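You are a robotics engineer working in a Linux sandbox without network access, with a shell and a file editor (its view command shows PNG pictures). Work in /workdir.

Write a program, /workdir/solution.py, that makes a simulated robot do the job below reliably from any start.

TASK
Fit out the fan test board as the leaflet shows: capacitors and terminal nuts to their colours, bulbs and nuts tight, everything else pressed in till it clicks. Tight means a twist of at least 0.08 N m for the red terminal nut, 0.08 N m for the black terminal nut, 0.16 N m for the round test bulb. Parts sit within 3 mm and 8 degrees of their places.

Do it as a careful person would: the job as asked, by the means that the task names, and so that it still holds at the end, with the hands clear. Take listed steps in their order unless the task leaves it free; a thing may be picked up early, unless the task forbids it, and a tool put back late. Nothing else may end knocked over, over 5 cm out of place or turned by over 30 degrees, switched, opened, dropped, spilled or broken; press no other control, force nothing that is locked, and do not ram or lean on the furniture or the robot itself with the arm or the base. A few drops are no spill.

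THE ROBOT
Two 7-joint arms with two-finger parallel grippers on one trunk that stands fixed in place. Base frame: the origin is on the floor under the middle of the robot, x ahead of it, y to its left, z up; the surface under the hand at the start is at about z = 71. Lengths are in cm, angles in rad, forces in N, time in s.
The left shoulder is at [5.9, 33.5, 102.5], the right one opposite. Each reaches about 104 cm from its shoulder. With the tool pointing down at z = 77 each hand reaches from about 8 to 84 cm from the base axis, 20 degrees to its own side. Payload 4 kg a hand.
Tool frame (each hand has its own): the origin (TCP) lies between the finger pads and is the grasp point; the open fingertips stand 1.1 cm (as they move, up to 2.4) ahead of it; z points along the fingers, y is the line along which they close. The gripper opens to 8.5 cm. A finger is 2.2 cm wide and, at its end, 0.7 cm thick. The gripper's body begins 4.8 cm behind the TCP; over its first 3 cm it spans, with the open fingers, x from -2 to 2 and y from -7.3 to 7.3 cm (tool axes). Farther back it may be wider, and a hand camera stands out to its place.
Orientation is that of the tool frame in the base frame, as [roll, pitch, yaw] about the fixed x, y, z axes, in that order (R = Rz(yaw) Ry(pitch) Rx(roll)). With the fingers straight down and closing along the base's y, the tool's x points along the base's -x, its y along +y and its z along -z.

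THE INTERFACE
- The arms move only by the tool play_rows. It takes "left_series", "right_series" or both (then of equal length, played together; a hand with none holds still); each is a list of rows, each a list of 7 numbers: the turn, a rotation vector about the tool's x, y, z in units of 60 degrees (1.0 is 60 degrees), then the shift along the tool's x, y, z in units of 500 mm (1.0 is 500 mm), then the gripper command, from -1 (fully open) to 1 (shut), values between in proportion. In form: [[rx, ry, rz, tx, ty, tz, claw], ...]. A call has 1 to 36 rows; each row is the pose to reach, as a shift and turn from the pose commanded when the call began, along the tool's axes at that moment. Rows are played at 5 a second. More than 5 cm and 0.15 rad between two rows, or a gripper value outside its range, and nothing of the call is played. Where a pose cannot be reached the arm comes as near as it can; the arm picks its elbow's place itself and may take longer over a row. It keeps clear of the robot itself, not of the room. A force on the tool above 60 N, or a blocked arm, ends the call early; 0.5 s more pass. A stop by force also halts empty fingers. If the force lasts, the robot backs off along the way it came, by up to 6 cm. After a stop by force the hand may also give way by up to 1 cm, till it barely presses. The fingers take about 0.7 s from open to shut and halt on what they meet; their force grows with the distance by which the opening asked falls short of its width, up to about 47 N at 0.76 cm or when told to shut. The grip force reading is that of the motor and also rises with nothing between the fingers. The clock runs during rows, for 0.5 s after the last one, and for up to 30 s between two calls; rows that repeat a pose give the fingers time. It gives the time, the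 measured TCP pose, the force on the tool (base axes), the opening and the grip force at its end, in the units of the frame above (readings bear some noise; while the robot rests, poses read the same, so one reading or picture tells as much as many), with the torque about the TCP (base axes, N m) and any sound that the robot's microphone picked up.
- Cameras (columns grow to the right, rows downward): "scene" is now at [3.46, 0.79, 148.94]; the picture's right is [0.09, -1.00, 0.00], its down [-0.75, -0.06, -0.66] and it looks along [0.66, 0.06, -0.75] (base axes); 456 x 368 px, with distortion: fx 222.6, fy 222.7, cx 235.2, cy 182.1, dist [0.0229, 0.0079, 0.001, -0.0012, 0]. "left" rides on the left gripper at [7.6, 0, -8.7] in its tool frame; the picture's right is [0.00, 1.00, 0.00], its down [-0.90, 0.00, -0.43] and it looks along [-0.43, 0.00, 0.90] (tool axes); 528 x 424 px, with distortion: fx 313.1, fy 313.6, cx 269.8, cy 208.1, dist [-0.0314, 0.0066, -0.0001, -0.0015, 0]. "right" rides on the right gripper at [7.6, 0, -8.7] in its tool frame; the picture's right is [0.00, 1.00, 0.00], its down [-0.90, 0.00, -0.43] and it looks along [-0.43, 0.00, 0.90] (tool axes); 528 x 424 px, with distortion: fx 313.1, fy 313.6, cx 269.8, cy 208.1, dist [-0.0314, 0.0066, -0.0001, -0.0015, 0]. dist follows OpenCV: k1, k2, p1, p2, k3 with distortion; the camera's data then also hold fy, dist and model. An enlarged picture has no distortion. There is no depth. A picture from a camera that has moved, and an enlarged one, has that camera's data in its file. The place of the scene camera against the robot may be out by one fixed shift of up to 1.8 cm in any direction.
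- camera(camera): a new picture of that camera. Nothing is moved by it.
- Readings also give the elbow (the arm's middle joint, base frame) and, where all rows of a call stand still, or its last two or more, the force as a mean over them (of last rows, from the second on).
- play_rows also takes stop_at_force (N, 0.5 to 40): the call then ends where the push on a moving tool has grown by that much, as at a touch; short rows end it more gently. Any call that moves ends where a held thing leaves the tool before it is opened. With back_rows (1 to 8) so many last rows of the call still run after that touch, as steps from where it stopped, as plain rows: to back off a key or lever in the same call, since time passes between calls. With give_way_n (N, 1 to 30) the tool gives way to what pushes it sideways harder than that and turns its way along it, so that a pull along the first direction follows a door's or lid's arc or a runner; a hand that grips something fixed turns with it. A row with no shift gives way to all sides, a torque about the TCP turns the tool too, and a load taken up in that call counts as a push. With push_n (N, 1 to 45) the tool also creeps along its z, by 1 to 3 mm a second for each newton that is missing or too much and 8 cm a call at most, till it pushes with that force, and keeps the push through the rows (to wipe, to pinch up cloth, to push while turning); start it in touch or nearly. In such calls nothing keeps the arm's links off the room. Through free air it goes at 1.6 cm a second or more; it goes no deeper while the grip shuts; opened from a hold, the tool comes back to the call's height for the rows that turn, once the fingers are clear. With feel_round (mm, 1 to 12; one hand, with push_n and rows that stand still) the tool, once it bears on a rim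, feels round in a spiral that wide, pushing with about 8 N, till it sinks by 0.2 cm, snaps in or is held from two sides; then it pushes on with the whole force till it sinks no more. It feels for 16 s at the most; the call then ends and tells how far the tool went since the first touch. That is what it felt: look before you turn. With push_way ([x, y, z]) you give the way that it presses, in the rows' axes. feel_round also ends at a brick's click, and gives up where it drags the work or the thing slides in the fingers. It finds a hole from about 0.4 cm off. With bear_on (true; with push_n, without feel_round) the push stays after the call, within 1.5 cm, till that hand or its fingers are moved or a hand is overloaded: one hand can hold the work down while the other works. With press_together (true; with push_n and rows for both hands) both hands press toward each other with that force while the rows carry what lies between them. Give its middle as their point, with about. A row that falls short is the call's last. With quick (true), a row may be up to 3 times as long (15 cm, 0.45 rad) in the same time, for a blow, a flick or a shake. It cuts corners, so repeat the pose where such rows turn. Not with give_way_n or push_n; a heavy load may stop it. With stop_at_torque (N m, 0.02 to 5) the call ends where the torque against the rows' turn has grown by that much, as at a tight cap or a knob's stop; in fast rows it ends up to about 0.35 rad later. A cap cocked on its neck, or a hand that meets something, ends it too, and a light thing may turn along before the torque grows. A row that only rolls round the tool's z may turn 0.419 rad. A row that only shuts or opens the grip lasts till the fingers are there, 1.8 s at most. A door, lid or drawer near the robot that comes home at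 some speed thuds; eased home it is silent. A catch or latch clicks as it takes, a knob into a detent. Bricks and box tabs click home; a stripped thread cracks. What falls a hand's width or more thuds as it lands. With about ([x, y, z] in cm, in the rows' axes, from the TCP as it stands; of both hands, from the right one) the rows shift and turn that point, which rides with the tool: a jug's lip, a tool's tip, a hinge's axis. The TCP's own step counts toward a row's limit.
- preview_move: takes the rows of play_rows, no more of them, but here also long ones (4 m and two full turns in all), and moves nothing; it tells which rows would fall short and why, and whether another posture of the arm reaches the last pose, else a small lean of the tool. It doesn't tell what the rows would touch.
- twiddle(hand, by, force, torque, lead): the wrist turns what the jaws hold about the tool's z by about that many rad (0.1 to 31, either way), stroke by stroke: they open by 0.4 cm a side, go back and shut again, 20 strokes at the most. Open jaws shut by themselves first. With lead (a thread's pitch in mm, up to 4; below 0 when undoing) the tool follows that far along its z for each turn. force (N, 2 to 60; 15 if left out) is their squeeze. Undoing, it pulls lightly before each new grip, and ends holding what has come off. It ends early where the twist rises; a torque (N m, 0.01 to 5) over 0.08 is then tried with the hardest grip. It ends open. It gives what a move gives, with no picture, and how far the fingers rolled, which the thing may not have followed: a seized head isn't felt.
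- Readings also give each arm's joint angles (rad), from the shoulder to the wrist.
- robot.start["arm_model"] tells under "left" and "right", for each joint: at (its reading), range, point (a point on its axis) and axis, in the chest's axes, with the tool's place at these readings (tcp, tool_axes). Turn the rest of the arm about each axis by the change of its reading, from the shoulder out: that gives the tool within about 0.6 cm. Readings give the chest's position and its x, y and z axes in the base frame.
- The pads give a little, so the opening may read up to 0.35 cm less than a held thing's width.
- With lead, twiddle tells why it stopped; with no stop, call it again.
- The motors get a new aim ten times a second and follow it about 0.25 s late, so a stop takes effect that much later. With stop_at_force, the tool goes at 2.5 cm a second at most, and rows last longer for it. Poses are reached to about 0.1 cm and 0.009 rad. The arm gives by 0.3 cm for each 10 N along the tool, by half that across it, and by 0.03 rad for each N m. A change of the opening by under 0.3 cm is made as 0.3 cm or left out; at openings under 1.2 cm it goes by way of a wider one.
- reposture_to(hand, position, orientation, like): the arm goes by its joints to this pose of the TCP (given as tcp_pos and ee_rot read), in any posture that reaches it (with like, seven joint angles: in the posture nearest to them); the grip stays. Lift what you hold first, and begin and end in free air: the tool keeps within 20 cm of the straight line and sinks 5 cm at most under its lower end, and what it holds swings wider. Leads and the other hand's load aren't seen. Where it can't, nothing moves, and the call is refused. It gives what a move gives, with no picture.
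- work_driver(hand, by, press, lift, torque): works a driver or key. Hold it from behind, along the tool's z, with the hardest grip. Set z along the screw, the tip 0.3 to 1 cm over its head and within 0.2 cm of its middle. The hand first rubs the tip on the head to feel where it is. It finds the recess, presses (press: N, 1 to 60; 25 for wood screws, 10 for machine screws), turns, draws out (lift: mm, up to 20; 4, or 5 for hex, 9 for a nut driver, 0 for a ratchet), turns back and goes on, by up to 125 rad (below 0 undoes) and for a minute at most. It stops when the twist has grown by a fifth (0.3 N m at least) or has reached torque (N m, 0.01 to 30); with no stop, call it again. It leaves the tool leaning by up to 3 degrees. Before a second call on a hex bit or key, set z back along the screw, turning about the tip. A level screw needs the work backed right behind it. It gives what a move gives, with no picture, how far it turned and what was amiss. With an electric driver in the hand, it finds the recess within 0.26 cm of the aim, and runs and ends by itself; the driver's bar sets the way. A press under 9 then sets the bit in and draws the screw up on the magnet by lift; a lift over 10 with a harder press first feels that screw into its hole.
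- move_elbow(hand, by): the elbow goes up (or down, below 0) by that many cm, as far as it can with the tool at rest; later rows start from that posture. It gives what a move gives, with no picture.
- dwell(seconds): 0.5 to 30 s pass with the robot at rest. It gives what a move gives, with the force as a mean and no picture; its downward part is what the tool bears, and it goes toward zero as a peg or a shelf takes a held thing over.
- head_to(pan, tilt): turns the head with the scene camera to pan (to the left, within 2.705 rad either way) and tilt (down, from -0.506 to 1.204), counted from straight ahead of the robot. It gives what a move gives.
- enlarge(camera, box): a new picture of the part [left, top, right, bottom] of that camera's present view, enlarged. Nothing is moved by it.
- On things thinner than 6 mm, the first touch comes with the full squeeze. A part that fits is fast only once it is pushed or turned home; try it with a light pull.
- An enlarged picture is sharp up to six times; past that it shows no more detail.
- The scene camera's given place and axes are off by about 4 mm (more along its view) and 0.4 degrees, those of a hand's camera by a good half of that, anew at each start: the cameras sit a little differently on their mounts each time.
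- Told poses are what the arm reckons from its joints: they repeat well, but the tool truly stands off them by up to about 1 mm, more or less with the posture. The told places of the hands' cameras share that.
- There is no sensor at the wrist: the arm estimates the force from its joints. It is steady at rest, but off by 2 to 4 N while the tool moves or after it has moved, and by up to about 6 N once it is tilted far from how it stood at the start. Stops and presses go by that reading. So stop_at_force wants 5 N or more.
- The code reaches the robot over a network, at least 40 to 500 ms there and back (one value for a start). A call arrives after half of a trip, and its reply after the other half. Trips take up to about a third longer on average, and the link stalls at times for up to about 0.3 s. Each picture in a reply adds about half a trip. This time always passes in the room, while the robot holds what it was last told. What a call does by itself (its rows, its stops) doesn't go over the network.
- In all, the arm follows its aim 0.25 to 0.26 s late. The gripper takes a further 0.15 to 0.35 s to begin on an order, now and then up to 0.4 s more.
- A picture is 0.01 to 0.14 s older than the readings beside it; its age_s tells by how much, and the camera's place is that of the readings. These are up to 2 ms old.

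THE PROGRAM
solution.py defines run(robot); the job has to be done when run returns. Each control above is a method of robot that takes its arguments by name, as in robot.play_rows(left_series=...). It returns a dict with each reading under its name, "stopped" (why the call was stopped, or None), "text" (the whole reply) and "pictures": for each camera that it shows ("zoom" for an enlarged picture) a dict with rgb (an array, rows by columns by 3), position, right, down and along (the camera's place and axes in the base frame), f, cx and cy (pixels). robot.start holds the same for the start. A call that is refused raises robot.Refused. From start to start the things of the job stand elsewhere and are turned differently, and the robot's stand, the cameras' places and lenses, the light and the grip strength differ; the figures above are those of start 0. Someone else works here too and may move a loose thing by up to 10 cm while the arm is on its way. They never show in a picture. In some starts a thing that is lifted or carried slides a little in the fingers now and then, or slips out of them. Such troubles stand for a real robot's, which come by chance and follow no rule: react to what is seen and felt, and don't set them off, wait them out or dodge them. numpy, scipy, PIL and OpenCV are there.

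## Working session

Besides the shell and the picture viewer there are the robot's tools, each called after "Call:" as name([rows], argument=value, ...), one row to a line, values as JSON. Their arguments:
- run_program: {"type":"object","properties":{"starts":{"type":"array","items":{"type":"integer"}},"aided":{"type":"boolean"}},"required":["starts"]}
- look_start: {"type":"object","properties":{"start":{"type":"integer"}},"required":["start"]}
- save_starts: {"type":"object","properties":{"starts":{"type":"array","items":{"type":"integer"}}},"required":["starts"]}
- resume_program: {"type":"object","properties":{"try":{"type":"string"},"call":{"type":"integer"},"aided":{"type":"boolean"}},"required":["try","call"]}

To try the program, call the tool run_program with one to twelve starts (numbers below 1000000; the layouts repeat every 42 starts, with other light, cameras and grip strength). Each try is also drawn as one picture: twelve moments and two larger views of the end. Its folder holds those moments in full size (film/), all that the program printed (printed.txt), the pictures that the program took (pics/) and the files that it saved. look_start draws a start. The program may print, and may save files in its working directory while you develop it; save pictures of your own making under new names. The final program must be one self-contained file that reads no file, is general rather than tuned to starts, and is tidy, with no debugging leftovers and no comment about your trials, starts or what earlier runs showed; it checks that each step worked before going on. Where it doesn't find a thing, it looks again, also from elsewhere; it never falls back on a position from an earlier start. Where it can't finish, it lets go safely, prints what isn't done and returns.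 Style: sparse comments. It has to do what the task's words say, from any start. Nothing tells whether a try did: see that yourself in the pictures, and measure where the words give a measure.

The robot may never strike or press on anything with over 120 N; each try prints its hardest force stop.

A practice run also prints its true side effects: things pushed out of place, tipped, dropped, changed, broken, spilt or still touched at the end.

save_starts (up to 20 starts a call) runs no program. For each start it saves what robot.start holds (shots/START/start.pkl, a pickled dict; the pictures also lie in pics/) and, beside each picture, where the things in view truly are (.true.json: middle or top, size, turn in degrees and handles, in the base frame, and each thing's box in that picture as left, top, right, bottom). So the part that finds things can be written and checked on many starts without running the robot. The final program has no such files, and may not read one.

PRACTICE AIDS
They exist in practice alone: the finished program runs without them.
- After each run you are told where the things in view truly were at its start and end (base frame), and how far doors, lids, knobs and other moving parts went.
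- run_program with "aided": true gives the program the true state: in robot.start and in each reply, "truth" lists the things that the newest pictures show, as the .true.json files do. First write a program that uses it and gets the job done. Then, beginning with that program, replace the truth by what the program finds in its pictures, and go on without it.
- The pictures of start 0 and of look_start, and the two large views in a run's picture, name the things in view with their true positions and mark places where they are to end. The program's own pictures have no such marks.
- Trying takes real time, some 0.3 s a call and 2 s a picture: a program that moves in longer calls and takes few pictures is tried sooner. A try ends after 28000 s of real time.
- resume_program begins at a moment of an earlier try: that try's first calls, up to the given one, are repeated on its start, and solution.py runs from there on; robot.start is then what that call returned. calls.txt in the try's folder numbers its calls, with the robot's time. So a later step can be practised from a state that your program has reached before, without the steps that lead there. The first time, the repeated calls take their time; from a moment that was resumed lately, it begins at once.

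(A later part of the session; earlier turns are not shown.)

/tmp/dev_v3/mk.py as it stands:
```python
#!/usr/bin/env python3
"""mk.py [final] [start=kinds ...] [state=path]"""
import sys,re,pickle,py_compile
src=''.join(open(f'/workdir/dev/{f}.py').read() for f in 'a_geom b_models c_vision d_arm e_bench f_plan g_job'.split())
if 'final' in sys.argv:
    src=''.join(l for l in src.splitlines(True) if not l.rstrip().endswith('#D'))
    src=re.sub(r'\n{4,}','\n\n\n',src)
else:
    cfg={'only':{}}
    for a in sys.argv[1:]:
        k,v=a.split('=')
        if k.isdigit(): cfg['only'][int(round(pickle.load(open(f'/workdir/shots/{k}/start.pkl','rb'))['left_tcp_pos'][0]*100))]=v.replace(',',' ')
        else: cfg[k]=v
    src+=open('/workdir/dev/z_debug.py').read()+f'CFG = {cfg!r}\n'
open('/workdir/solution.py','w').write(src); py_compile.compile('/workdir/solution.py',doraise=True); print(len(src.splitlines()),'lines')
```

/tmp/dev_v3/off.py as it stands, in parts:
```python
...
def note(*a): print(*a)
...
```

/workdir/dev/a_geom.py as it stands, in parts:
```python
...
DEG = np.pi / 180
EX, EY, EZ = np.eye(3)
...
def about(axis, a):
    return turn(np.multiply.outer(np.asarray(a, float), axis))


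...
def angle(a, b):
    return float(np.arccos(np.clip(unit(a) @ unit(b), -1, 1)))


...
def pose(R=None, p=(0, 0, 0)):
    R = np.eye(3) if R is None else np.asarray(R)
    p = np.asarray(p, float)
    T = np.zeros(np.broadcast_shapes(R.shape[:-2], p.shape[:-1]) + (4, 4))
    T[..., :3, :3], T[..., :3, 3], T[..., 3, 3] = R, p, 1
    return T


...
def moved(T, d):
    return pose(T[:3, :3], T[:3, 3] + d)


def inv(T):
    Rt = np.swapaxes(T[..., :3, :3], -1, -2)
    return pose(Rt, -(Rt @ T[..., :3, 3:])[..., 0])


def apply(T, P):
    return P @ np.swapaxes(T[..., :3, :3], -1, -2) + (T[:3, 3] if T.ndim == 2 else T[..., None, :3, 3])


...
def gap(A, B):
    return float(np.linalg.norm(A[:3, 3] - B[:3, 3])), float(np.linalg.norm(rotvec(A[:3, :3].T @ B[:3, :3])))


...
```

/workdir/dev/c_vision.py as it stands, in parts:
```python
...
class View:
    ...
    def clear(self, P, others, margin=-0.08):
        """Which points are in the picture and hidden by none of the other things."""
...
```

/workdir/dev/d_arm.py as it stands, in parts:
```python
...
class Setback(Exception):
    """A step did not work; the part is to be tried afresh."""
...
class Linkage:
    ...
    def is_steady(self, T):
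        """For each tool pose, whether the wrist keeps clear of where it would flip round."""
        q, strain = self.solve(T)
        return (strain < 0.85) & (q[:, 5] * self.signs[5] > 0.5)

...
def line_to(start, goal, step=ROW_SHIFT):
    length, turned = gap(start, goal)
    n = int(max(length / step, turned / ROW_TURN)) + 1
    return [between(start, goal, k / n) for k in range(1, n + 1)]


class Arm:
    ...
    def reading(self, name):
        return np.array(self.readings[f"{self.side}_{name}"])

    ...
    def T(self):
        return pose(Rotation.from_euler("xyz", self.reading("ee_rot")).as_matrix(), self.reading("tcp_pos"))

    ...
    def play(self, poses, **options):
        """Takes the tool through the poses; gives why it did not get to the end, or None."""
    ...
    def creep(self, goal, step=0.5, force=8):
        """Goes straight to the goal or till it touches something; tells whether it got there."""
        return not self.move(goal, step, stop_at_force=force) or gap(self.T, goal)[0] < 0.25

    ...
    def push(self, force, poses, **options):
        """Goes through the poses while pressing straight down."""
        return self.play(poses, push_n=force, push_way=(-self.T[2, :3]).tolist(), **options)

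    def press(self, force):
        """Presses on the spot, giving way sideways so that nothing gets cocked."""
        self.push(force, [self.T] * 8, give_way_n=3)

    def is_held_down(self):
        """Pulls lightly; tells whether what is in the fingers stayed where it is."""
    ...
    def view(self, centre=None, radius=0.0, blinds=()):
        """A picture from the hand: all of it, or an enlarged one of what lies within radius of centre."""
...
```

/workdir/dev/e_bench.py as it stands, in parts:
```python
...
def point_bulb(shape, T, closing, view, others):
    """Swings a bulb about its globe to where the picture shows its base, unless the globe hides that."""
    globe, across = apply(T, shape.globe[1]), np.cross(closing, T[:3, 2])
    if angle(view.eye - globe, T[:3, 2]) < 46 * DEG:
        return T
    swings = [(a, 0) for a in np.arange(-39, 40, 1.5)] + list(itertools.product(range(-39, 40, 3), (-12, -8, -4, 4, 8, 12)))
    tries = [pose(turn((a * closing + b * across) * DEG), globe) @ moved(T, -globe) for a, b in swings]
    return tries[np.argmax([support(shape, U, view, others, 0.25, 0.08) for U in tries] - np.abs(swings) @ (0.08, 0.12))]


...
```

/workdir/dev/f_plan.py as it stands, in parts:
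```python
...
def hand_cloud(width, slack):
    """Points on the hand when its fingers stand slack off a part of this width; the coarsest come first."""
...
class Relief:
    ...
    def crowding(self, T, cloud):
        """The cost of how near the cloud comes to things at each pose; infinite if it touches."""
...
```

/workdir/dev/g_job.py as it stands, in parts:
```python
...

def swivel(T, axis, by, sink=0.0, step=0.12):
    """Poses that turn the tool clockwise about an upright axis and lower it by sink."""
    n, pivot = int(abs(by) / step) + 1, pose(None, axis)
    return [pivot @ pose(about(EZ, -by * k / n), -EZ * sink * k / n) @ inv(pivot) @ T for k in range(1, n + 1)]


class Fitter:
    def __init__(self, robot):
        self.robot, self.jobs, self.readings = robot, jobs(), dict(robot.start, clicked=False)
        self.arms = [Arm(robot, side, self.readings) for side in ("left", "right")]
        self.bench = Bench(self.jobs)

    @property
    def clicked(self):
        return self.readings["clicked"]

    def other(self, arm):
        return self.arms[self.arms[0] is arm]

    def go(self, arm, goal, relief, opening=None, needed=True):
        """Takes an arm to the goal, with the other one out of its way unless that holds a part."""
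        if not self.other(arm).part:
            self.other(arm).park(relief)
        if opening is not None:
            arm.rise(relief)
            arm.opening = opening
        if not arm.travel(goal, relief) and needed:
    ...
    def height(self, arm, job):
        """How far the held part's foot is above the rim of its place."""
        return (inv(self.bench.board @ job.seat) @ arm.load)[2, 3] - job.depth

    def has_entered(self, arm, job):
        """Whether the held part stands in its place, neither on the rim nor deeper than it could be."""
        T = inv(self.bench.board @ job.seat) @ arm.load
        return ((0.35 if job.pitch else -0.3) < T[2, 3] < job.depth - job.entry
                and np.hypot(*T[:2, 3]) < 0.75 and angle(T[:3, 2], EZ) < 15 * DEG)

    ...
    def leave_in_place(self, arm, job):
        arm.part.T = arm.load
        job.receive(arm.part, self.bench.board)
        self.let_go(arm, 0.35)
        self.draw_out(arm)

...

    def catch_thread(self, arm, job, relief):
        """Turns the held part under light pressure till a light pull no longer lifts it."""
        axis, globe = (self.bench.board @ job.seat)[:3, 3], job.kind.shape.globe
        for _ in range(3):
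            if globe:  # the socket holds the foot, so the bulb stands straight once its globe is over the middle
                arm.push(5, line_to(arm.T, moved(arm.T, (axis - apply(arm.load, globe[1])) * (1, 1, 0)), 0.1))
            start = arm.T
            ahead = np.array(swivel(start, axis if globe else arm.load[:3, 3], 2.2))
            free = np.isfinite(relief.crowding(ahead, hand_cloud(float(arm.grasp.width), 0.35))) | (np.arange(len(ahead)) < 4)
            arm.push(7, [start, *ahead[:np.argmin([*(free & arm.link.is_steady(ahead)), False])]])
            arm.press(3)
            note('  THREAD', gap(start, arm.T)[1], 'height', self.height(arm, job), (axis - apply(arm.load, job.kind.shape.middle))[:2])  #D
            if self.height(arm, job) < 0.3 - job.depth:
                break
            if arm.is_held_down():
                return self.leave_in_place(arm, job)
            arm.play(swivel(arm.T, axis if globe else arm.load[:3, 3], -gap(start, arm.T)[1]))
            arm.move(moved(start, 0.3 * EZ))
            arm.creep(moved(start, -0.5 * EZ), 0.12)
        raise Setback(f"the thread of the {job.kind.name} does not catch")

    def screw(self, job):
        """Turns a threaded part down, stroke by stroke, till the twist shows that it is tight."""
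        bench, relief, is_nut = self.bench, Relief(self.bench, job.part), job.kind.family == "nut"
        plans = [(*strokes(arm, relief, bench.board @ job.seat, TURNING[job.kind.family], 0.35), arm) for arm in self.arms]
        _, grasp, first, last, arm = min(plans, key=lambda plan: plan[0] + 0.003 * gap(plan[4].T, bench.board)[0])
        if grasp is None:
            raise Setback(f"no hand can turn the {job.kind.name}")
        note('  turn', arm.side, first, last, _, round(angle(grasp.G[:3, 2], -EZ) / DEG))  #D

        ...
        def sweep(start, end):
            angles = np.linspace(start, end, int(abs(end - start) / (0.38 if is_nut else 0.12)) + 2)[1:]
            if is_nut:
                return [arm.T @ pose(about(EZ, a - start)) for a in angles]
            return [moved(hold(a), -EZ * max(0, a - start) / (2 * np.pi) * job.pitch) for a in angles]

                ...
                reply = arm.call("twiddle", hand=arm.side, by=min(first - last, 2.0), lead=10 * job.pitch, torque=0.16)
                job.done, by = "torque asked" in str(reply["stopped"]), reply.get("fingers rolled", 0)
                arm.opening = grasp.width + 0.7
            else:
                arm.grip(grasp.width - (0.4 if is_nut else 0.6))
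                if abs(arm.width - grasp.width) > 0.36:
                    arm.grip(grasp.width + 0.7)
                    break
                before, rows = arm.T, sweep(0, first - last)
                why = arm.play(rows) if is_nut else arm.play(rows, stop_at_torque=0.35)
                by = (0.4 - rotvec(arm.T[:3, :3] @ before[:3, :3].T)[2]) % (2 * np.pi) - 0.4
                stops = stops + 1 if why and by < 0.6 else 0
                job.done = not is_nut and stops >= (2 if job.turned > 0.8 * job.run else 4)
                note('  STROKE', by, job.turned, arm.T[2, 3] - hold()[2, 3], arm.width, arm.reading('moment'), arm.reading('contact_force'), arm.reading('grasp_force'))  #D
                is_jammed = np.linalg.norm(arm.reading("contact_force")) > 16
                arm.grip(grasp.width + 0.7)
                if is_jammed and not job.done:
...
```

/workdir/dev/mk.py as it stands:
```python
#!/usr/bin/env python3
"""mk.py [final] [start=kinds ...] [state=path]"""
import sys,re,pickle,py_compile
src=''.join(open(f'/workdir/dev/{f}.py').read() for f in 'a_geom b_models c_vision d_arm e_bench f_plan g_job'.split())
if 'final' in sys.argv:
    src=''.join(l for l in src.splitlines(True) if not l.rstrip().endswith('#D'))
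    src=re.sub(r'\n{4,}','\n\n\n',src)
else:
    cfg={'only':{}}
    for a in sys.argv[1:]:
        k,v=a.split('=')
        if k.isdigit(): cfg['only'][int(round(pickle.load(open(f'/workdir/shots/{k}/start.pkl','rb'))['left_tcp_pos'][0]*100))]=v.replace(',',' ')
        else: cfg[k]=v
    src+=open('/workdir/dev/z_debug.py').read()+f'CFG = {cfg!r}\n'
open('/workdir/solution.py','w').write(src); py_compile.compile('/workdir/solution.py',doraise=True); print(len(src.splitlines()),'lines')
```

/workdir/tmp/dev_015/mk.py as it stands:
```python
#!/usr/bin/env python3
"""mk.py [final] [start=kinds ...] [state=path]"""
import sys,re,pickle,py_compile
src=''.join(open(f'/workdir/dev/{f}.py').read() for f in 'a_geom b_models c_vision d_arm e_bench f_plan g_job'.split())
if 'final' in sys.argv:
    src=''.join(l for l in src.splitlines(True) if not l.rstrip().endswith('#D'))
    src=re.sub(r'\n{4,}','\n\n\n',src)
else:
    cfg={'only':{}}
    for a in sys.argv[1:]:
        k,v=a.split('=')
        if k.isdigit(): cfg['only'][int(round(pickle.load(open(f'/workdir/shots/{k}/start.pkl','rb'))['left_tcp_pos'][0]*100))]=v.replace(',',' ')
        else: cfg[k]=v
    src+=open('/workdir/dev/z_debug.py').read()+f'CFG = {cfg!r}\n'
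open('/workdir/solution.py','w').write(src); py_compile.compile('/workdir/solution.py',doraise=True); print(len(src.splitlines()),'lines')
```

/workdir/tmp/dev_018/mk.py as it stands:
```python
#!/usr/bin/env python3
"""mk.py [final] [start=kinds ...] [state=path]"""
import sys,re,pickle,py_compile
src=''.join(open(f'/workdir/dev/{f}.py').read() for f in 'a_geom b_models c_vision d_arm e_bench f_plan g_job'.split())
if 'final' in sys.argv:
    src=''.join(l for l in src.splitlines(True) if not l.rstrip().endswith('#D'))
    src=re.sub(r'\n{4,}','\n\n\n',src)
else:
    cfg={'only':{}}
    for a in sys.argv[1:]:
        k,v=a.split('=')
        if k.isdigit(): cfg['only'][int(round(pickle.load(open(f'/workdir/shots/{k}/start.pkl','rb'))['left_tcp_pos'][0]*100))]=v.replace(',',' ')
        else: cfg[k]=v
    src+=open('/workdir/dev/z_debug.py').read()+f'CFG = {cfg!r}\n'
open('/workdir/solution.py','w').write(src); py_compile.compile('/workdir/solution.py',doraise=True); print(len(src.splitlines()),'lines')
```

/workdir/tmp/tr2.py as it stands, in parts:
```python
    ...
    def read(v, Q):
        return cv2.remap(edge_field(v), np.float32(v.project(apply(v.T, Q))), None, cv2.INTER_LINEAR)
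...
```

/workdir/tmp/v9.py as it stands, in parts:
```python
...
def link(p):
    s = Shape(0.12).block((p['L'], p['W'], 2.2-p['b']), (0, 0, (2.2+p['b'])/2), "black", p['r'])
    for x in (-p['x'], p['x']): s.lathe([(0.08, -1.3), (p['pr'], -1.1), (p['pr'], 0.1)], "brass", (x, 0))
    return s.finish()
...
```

```bash
cd /workdir; grep calib runs/021_start{15,3,9}/log.txt | cut -c1-170; python3 - <<'E'
def rep(a,b,n=1):
    global s
    assert s.count(a)==n,(s.count(a),a)
    s=s.replace(a,b)
p='/workdir/dev/e_bench.py'; s=open(p).read()
rep('''unless the globe hides that."""''','''unless that is hidden."""''')
rep('''    if angle(view.eye - globe, T[:3, 2]) < 46 * DEG:
''','''    if angle(view.eye - globe, T[:3, 2]) < 46 * DEG or not view.clear(apply(T, EZ[None]), others)[0]:
''')
open(p,'w').write(s)
p='/workdir/dev/d_arm.py'; s=open(p).read()
rep('''    @property
    def load(self):''','''    @property
    def roll_left(self):
        """How much farther the wrist can safely roll clockwise."""
        return self.link.limits[6] - 0.3 - self.reading("joint angles")[6] * self.link.signs[6]

    @property
    def load(self):''')
open(p,'w').write(s)
p='/workdir/dev/g_job.py'; s=open(p).read()
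a=s.index('    def catch_thread('); b=s.index('    def screw(')
s=s[:a]+'''    def catch_thread(self, arm, job, relief):
        """Turns the held part under light pressure, so that a light pull no longer lifts it."""
        axis, globe = (self.bench.board @ job.seat)[:3, 3], job.kind.shape.globe
        for _ in range(2):
            if globe:  # the socket holds the foot, so the bulb stands straight once its globe is over the middle
                arm.push(5, line_to(arm.T, moved(arm.T, (axis - apply(arm.load, globe[1])) * (1, 1, 0)), 0.1))
            start, pivot = arm.T, axis if globe else arm.load[:3, 3]
            ahead = np.array(swivel(start, pivot, np.clip(arm.roll_left, 0.05, 2.2)))
            free = np.isfinite(relief.crowding(ahead, hand_cloud(float(arm.grasp.width), 0.35)))
            free[:4] = True
            arm.push(7, [start, *ahead[:np.argmin([*(free & arm.link.is_steady(ahead)), False])]])
            arm.press(3)
            note('  THREAD', gap(start, arm.T)[1], 'height', self.height(arm, job), (axis - apply(arm.load, job.kind.shape.middle))[:2])  #D
            if not self.has_entered(arm, job) or arm.is_held_down():
                break
            arm.play(swivel(arm.T, pivot, -gap(start, arm.T)[1]))
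            arm.creep(moved(start, -0.5 * EZ), 0.12)
        if not self.has_entered(arm, job):
            raise Setback(f"the thread of the {job.kind.name} does not catch")
        self.leave_in_place(arm, job)

'''+s[b:]
rep('''def swivel(T, axis, by, sink=0.0, step=0.12):
    """Poses that turn the tool clockwise about an upright axis and lower it by sink."""
    n, pivot = int(abs(by) / step) + 1, pose(None, axis)
    return [pivot @ pose(about(EZ, -by * k / n), -EZ * sink * k / n) @ inv(pivot) @ T for k in range(1, n + 1)]
''','''def swivel(T, axis, by):
    """Poses that turn the tool clockwise about an upright axis."""
    n = int(abs(by) / 0.12) + 1
    return [pose(about(EZ, -by * k / n), axis) @ moved(T, -axis) for k in range(1, n + 1)]
''')
rep("before, rows = arm.T, sweep(0, first - last)","before, rows = arm.T, sweep(0, np.clip(arm.roll_left, 0.3, first - last))")
open(p,'w').write(s)
E
grep -h "STROKE" runs/021_start{1,3,15,5}/log.txt | awk '{printf "%s ", $3}'; echo; grep -h "  turn " runs/021_start*/log.txt | awk '{printf "%s/%.1f/%s ", $3,$4-$5,$7}'; echo; awk '$1>1940 && $1<2000' runs/021_start3/mycalls.txt | cut -c1-190 | head -30
```

```text
runs/021_start15/log.txt:   46.8 calib right [-0.1   0.24 -0.14] [ 0.1  -0.35  0.38] [70.5  -6.09 75.49] [-0.  0. -0.] 0.47
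runs/021_start15/log.txt:  106.0 calib left [-0.17  0.03 -0.22] [ 0.12 -0.23 -0.23] [70.48 -6.03 75.52] [-0.  0.  0.] 0.62
runs/021_start3/log.txt:   43.2 calib right [-0.06 -0.07  0.04] [-0.05 -0.12 -0.06] [70.5  -0.99 75.51] [0. 0. 0.] 0.48
runs/021_start3/log.txt:   98.0 calib left [ 0.33  0.15 -0.05] [-0.08 -0.15  0.09] [70.55 -0.86 75.52] [0.  0.  0.1] 0.6
runs/021_start9/log.txt:   41.3 calib right [-0.23  0.13 -0.06] [-0.21  0.12  0.05] [65.5  -1.13 75.52] [-0.  0. -0.] 0.51
runs/021_start9/log.txt:   93.7 calib left [ 0.11 -0.16  0.45] [-0.06  0.11  0.19] [65.49 -1.04 75.52] [-0.   0.  -0.1] 0.6
4.98 4.97 4.97 4.98 4.97 4.97 4.98 4.97 5.24 5.23 5.24 5.23 5.23 5.24 5.23 5.23 1.57 1.57 1.58 1.58 1.57 1.57 0.98 1.57 1.58 1.57 1.56 1.2 0.19 0.07 1.83 1.84 1.84 1.83 1.83 1.83 1.84 1.85 1.83 1.4 0.19 0.07 4.99 4.98 4.97 4.98 4.97 4.98 4.98 4.97 2.1 2.1 2.09 2.1 2.1 2.1 2.09 2.09 2.09 2.1 2.09 2.1 2.1 2.1 2.09 2.1 2.09 2.09 1.05 1.05 1.04 1.04 1.04 1.05 0.63 1.04 0.65 1.06 1.04 1.03 0.25 1.04 0.87 0.72 0.33 1.04 1.04 0.36 0.06 1.57 1.58 0.49 1.56 1.07 1.56 0.87 1.58 1.57 1.56 1.58 1.57 1.54 0.06 0.05 5.24 5.24 5.24 5.24 5.25 5.24 5.23 5.23 5.24 5.25 5.24 5.24 5.24 5.24 5.23 5.23 1.31 1.31 1.31 0.57 1.3 1.31 1.32 1.31 1.31 1.3 1.31 1.31 1.31 1.31 0.23 0.06 1.56 1.58 1.57 1.12 0.89 1.58 1.58 1.57 1.58 1.57 1.56 1.56 0.12 0.08 5.24 5.24 5.24 5.24 5.23 5.23 5.23 5.23 5.23 5.24 5.23 5.24 5.24 5.24 5.23 5.23 5.24 3.03 5.23 3.63 0.14 0.1 5.23 2.86 5.24 3.79 0.54 0.13 
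left/5.0/0 right/5.2/0 left/1.6/15 left/1.8/15 right/5.2/0 right/2.1/0 left/5.0/0 left/5.2/0 right/5.2/0 right/5.2/0 left/1.3/30 left/1.6/30 right/5.0/0 right/2.1/0 left/1.0/30 left/1.6/15 right/5.2/0 right/5.2/0 left/1.0/30 left/1.6/15 left/5.2/0 left/5.2/0 left/5.2/0 left/5.2/0 right/5.2/0 right/2.1/0 left/1.6/15 left/2.3/15 right/5.2/0 right/5.2/0 right/5.0/0 left/5.2/0 left/5.0/0 right/2.1/0 left/1.8/15 left/2.6/15 
 1944.6 play_rows {'left_series': 9} p [77.48, 3.94, 88.39] F [-2.1, 0.3, -0.7] M [0.0, -0.12, -0.5] w 5.25 0.0 q [0.347, 1.244, -0.97, 0.632, 1.422, 1.421, -1.419]  
 1946.5 play_rows {'left_series': 4} p [77.48, 4.02, 86.86] F [-0.7, 0.4, 0.1] M [-0.07, 0.03, -0.33] w 5.25 0.1 q [0.337, 1.257, -0.96, 0.653, 1.415, 1.393, -1.426]  
 1948.2 play_rows {'left_series': 4, 'stop_at_force': 8} p [77.56, 3.87, 85.26] F [-0.9, 0.7, -1.2] M [-0.09, -0.21, -0.2] w 5.25 0.1 q [0.332, 1.271, -0.946, 0.682, 1.422, 1.361, -1.47]  
 1950.3 play_rows {'left_series': 7, 'stop_at_force': 8} p [77.56, 3.89, 83.45] F [-0.3, 1.0, 1.2] M [-0.16, 0.01, -0.18] w 5.25 0.1 q [0.337, 1.295, -0.932, 0.675, 1.421, 1.349, -1.473]  
 1951.6 play_rows {'left_series': 1} p [77.52, 3.93, 83.54] F [-0.1, 1.4, 0.9] M [-0.1, 0.09, -0.2] w 4.37 17.1 q [0.337, 1.293, -0.932, 0.679, 1.421, 1.351, -1.475]  
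 1954.5 play_rows {'left_series': 9, 'stop_at_torque': 0.35} p [77.54, 4.47, 83.42] F [-1.1, 4.0, 0.0] M [-0.17, -0.12, 0.01] w 4.37 17.2 q [-0.089, 1.278, -1.208, 1.112, 1.386, 0.915, -0.48
 1956.5 play_rows {'left_series': 1} p [77.52, 4.45, 83.42] F [-0.6, 0.8, -1.9] M [-0.11, -0.15, -0.23] w 5.22 0.1 q [-0.089, 1.278, -1.208, 1.112, 1.386, 0.915, -0.49]  
 1959.0 play_rows {'left_series': 9} p [77.54, 3.91, 83.29] F [-1.2, 1.2, -1.9] M [0.0, -0.21, -0.36] w 5.22 0.0 q [0.342, 1.288, -0.894, 0.677, 1.386, 1.333, -1.471]  
 1959.9 play_rows {'left_series': 1} p [77.59, 3.9, 83.43] F [-1.3, 0.9, -2.5] M [-0.01, -0.25, -0.42] w 5.22 0.2 q [0.34, 1.283, -0.888, 0.695, 1.391, 1.326, -1.485]  
 1961.4 play_rows {'left_series': 1} p [77.53, 3.93, 83.47] F [-1.4, 3.1, -0.1] M [0.21, -0.08, -0.28] w 4.33 17.6 q [0.339, 1.279, -0.89, 0.698, 1.389, 1.326, -1.487]  
 1964.0 play_rows {'left_series': 9, 'stop_at_torque': 0.35} p [77.55, 4.47, 83.39] F [-2.8, 2.7, -0.1] M [0.1, -0.39, 0.02] w 4.33 17.7 q [-0.086, 1.278, -1.204, 1.105, 1.375, 0.915, -0.48]
 1966.1 play_rows {'left_series': 1} p [77.55, 4.46, 83.39] F [-1.1, 0.5, -1.6] M [-0.08, -0.26, -0.29] w 5.29 0.0 q [-0.087, 1.278, -1.204, 1.107, 1.375, 0.915, -0.482]  
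 1968.6 play_rows {'left_series': 9} p [77.61, 3.92, 83.27] F [-0.9, 1.5, -0.7] M [-0.18, -0.1, -0.44] w 5.25 0.0 q [0.34, 1.286, -0.888, 0.679, 1.377, 1.326, -1.473]  
 1969.5 play_rows {'left_series': 1} p [77.52, 3.75, 83.34] F [-1.4, 2.3, -1.9] M [0.0, -0.16, -0.49] w 5.29 0.2 q [0.342, 1.281, -0.881, 0.695, 1.384, 1.321, -1.48]  
 1971.1 play_rows {'left_series': 1} p [77.41, 3.86, 83.41] F [-2.7, 3.0, -0.8] M [0.14, -0.19, -0.38] w 4.44 23.1 q [0.342, 1.279, -0.88, 0.7, 1.384, 1.325, -1.485]  
 1974.8 play_rows {'left_series': 9, 'stop_at_torque': 0.35} p [77.47, 4.51, 83.3] F [-7.7, 6.1, 2.1] M [-0.14, -0.11, -0.11] w 4.44 23.2 q [-0.086, 1.274, -1.196, 1.108, 1.372, 0.911, -0.48
 1976.5 play_rows {'left_series': 1} p [77.47, 4.52, 83.3] F [-0.4, 1.2, -0.5] M [-0.33, -0.09, -0.11] w 5.29 0.0 q [-0.087, 1.272, -1.196, 1.112, 1.372, 0.909, -0.487]  
 1979.1 play_rows {'left_series': 9} p [77.64, 3.7, 83.17] F [-0.7, 1.6, -1.1] M [0.04, 0.02, -0.33] w 5.29 0.0 q [0.339, 1.281, -0.88, 0.693, 1.374, 1.312, -1.478]  
 1980.1 play_rows {'left_series': 1} p [77.57, 3.97, 83.3] F [-0.7, 0.2, -1.4] M [0.1, -0.21, -0.41] w 5.29 0.1 q [0.339, 1.279, -0.876, 0.696, 1.375, 1.318, -1.482]  
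 1981.4 play_rows {'left_series': 1} p [77.53, 3.94, 83.25] F [-1.6, 0.2, -0.5] M [0.17, -0.24, -0.31] w 4.37 18.0 q [0.34, 1.279, -0.874, 0.696, 1.374, 1.318, -1.482]  
 1983.9 play_rows {'left_series': 9, 'stop_at_torque': 0.35} p [77.56, 4.42, 83.16] F [-1.0, 0.8, -2.0] M [-0.03, -0.21, 0.06] w 4.37 18.5 q [-0.082, 1.276, -1.189, 1.101, 1.361, 0.909, -0.4
 1985.2 play_rows {'left_series': 1} p [77.56, 4.44, 83.33] F [-1.7, 0.5, -1.2] M [-0.09, -0.23, -0.21] w 5.22 0.0 q [-0.082, 1.274, -1.19, 1.1, 1.361, 0.911, -0.48]  
 1987.7 play_rows {'left_series': 9} p [77.53, 3.88, 83.12] F [-1.9, 0.8, -1.7] M [0.1, -0.29, -0.36] w 5.22 0.1 q [0.344, 1.283, -0.871, 0.688, 1.37, 1.319, -1.48]  
 1988.6 play_rows {'left_series': 1} p [77.51, 3.86, 83.2] F [-1.3, 0.6, -2.5] M [0.11, -0.25, -0.38] w 5.22 0.0 q [0.344, 1.281, -0.871, 0.689, 1.37, 1.319, -1.478]  
 1990.1 play_rows {'left_series': 1} p [77.5, 3.9, 83.25] F [-0.8, 0.4, -2.6] M [0.14, -0.24, -0.32] w 4.29 17.1 q [0.342, 1.279, -0.871, 0.693, 1.37, 1.319, -1.478]  
 1993.4 play_rows {'left_series': 9, 'stop_at_torque': 0.35} p [77.5, 4.48, 83.14] F [-1.2, -0.4, -0.3] M [0.16, -0.15, 0.09] w 4.29 17.0 q [-0.084, 1.265, -1.169, 1.114, 1.354, 0.888, -0.48
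 1994.8 play_rows {'left_series': 1} p [77.5, 4.48, 83.15] F [-0.8, -0.9, 0.0] M [-0.03, 0.02, -0.07] w 5.25 0.0 q [-0.084, 1.265, -1.169, 1.114, 1.354, 0.888, -0.489]  
 1997.4 play_rows {'left_series': 9} p [77.58, 3.93, 83.22] F [-1.5, 0.6, -0.7] M [-0.04, -0.22, -0.49] w 5.25 0.1 q [0.349, 1.278, -0.846, 0.682, 1.346, 1.312, -1.473]  
 1998.3 play_rows {'left_series': 1} p [77.57, 3.88, 83.07] F [-1.1, 0.9, -1.0] M [-0.06, -0.12, -0.33] w 5.25 0.1 q [0.349, 1.278, -0.845, 0.686, 1.346, 1.311, -1.477]  
 1999.8 play_rows {'left_series': 1} p [77.53, 3.92, 83.04] F [-1.2, 1.6, -0.6] M [-0.09, -0.11, -0.39] w 4.44 21.3 q [0.349, 1.278, -0.845, 0.689, 1.347, 1.311, -1.478]  
```

```bash
cd /workdir && ls dev && python3 dev/mk.py && wc -l solution.py dev/*.py && python3 -m py_compile solution.py && echo ok
```

```text
a_geom.py
b_models.py
c_vision.py
d_arm.py
ds.py
e_bench.py
f_plan.py
g_job.py
lg.sh
lib.py
measure.py
mini.py
mk.py
mk.sh
mont.py
off.py
ortho.py
z_debug.py
zm.py
2503 lines
  2503 solution.py
   279 dev/a_geom.py
   170 dev/b_models.py
   352 dev/c_vision.py
   268 dev/d_arm.py
     7 dev/ds.py
   228 dev/e_bench.py
   484 dev/f_plan.py
   653 dev/g_job.py
    38 dev/lib.py
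    84 dev/measure.py
    47 dev/mini.py
    15 dev/mk.py
    14 dev/mont.py
    18 dev/off.py
    13 dev/ortho.py
    68 dev/z_debug.py
    10 dev/zm.py
  5251 total
ok
```

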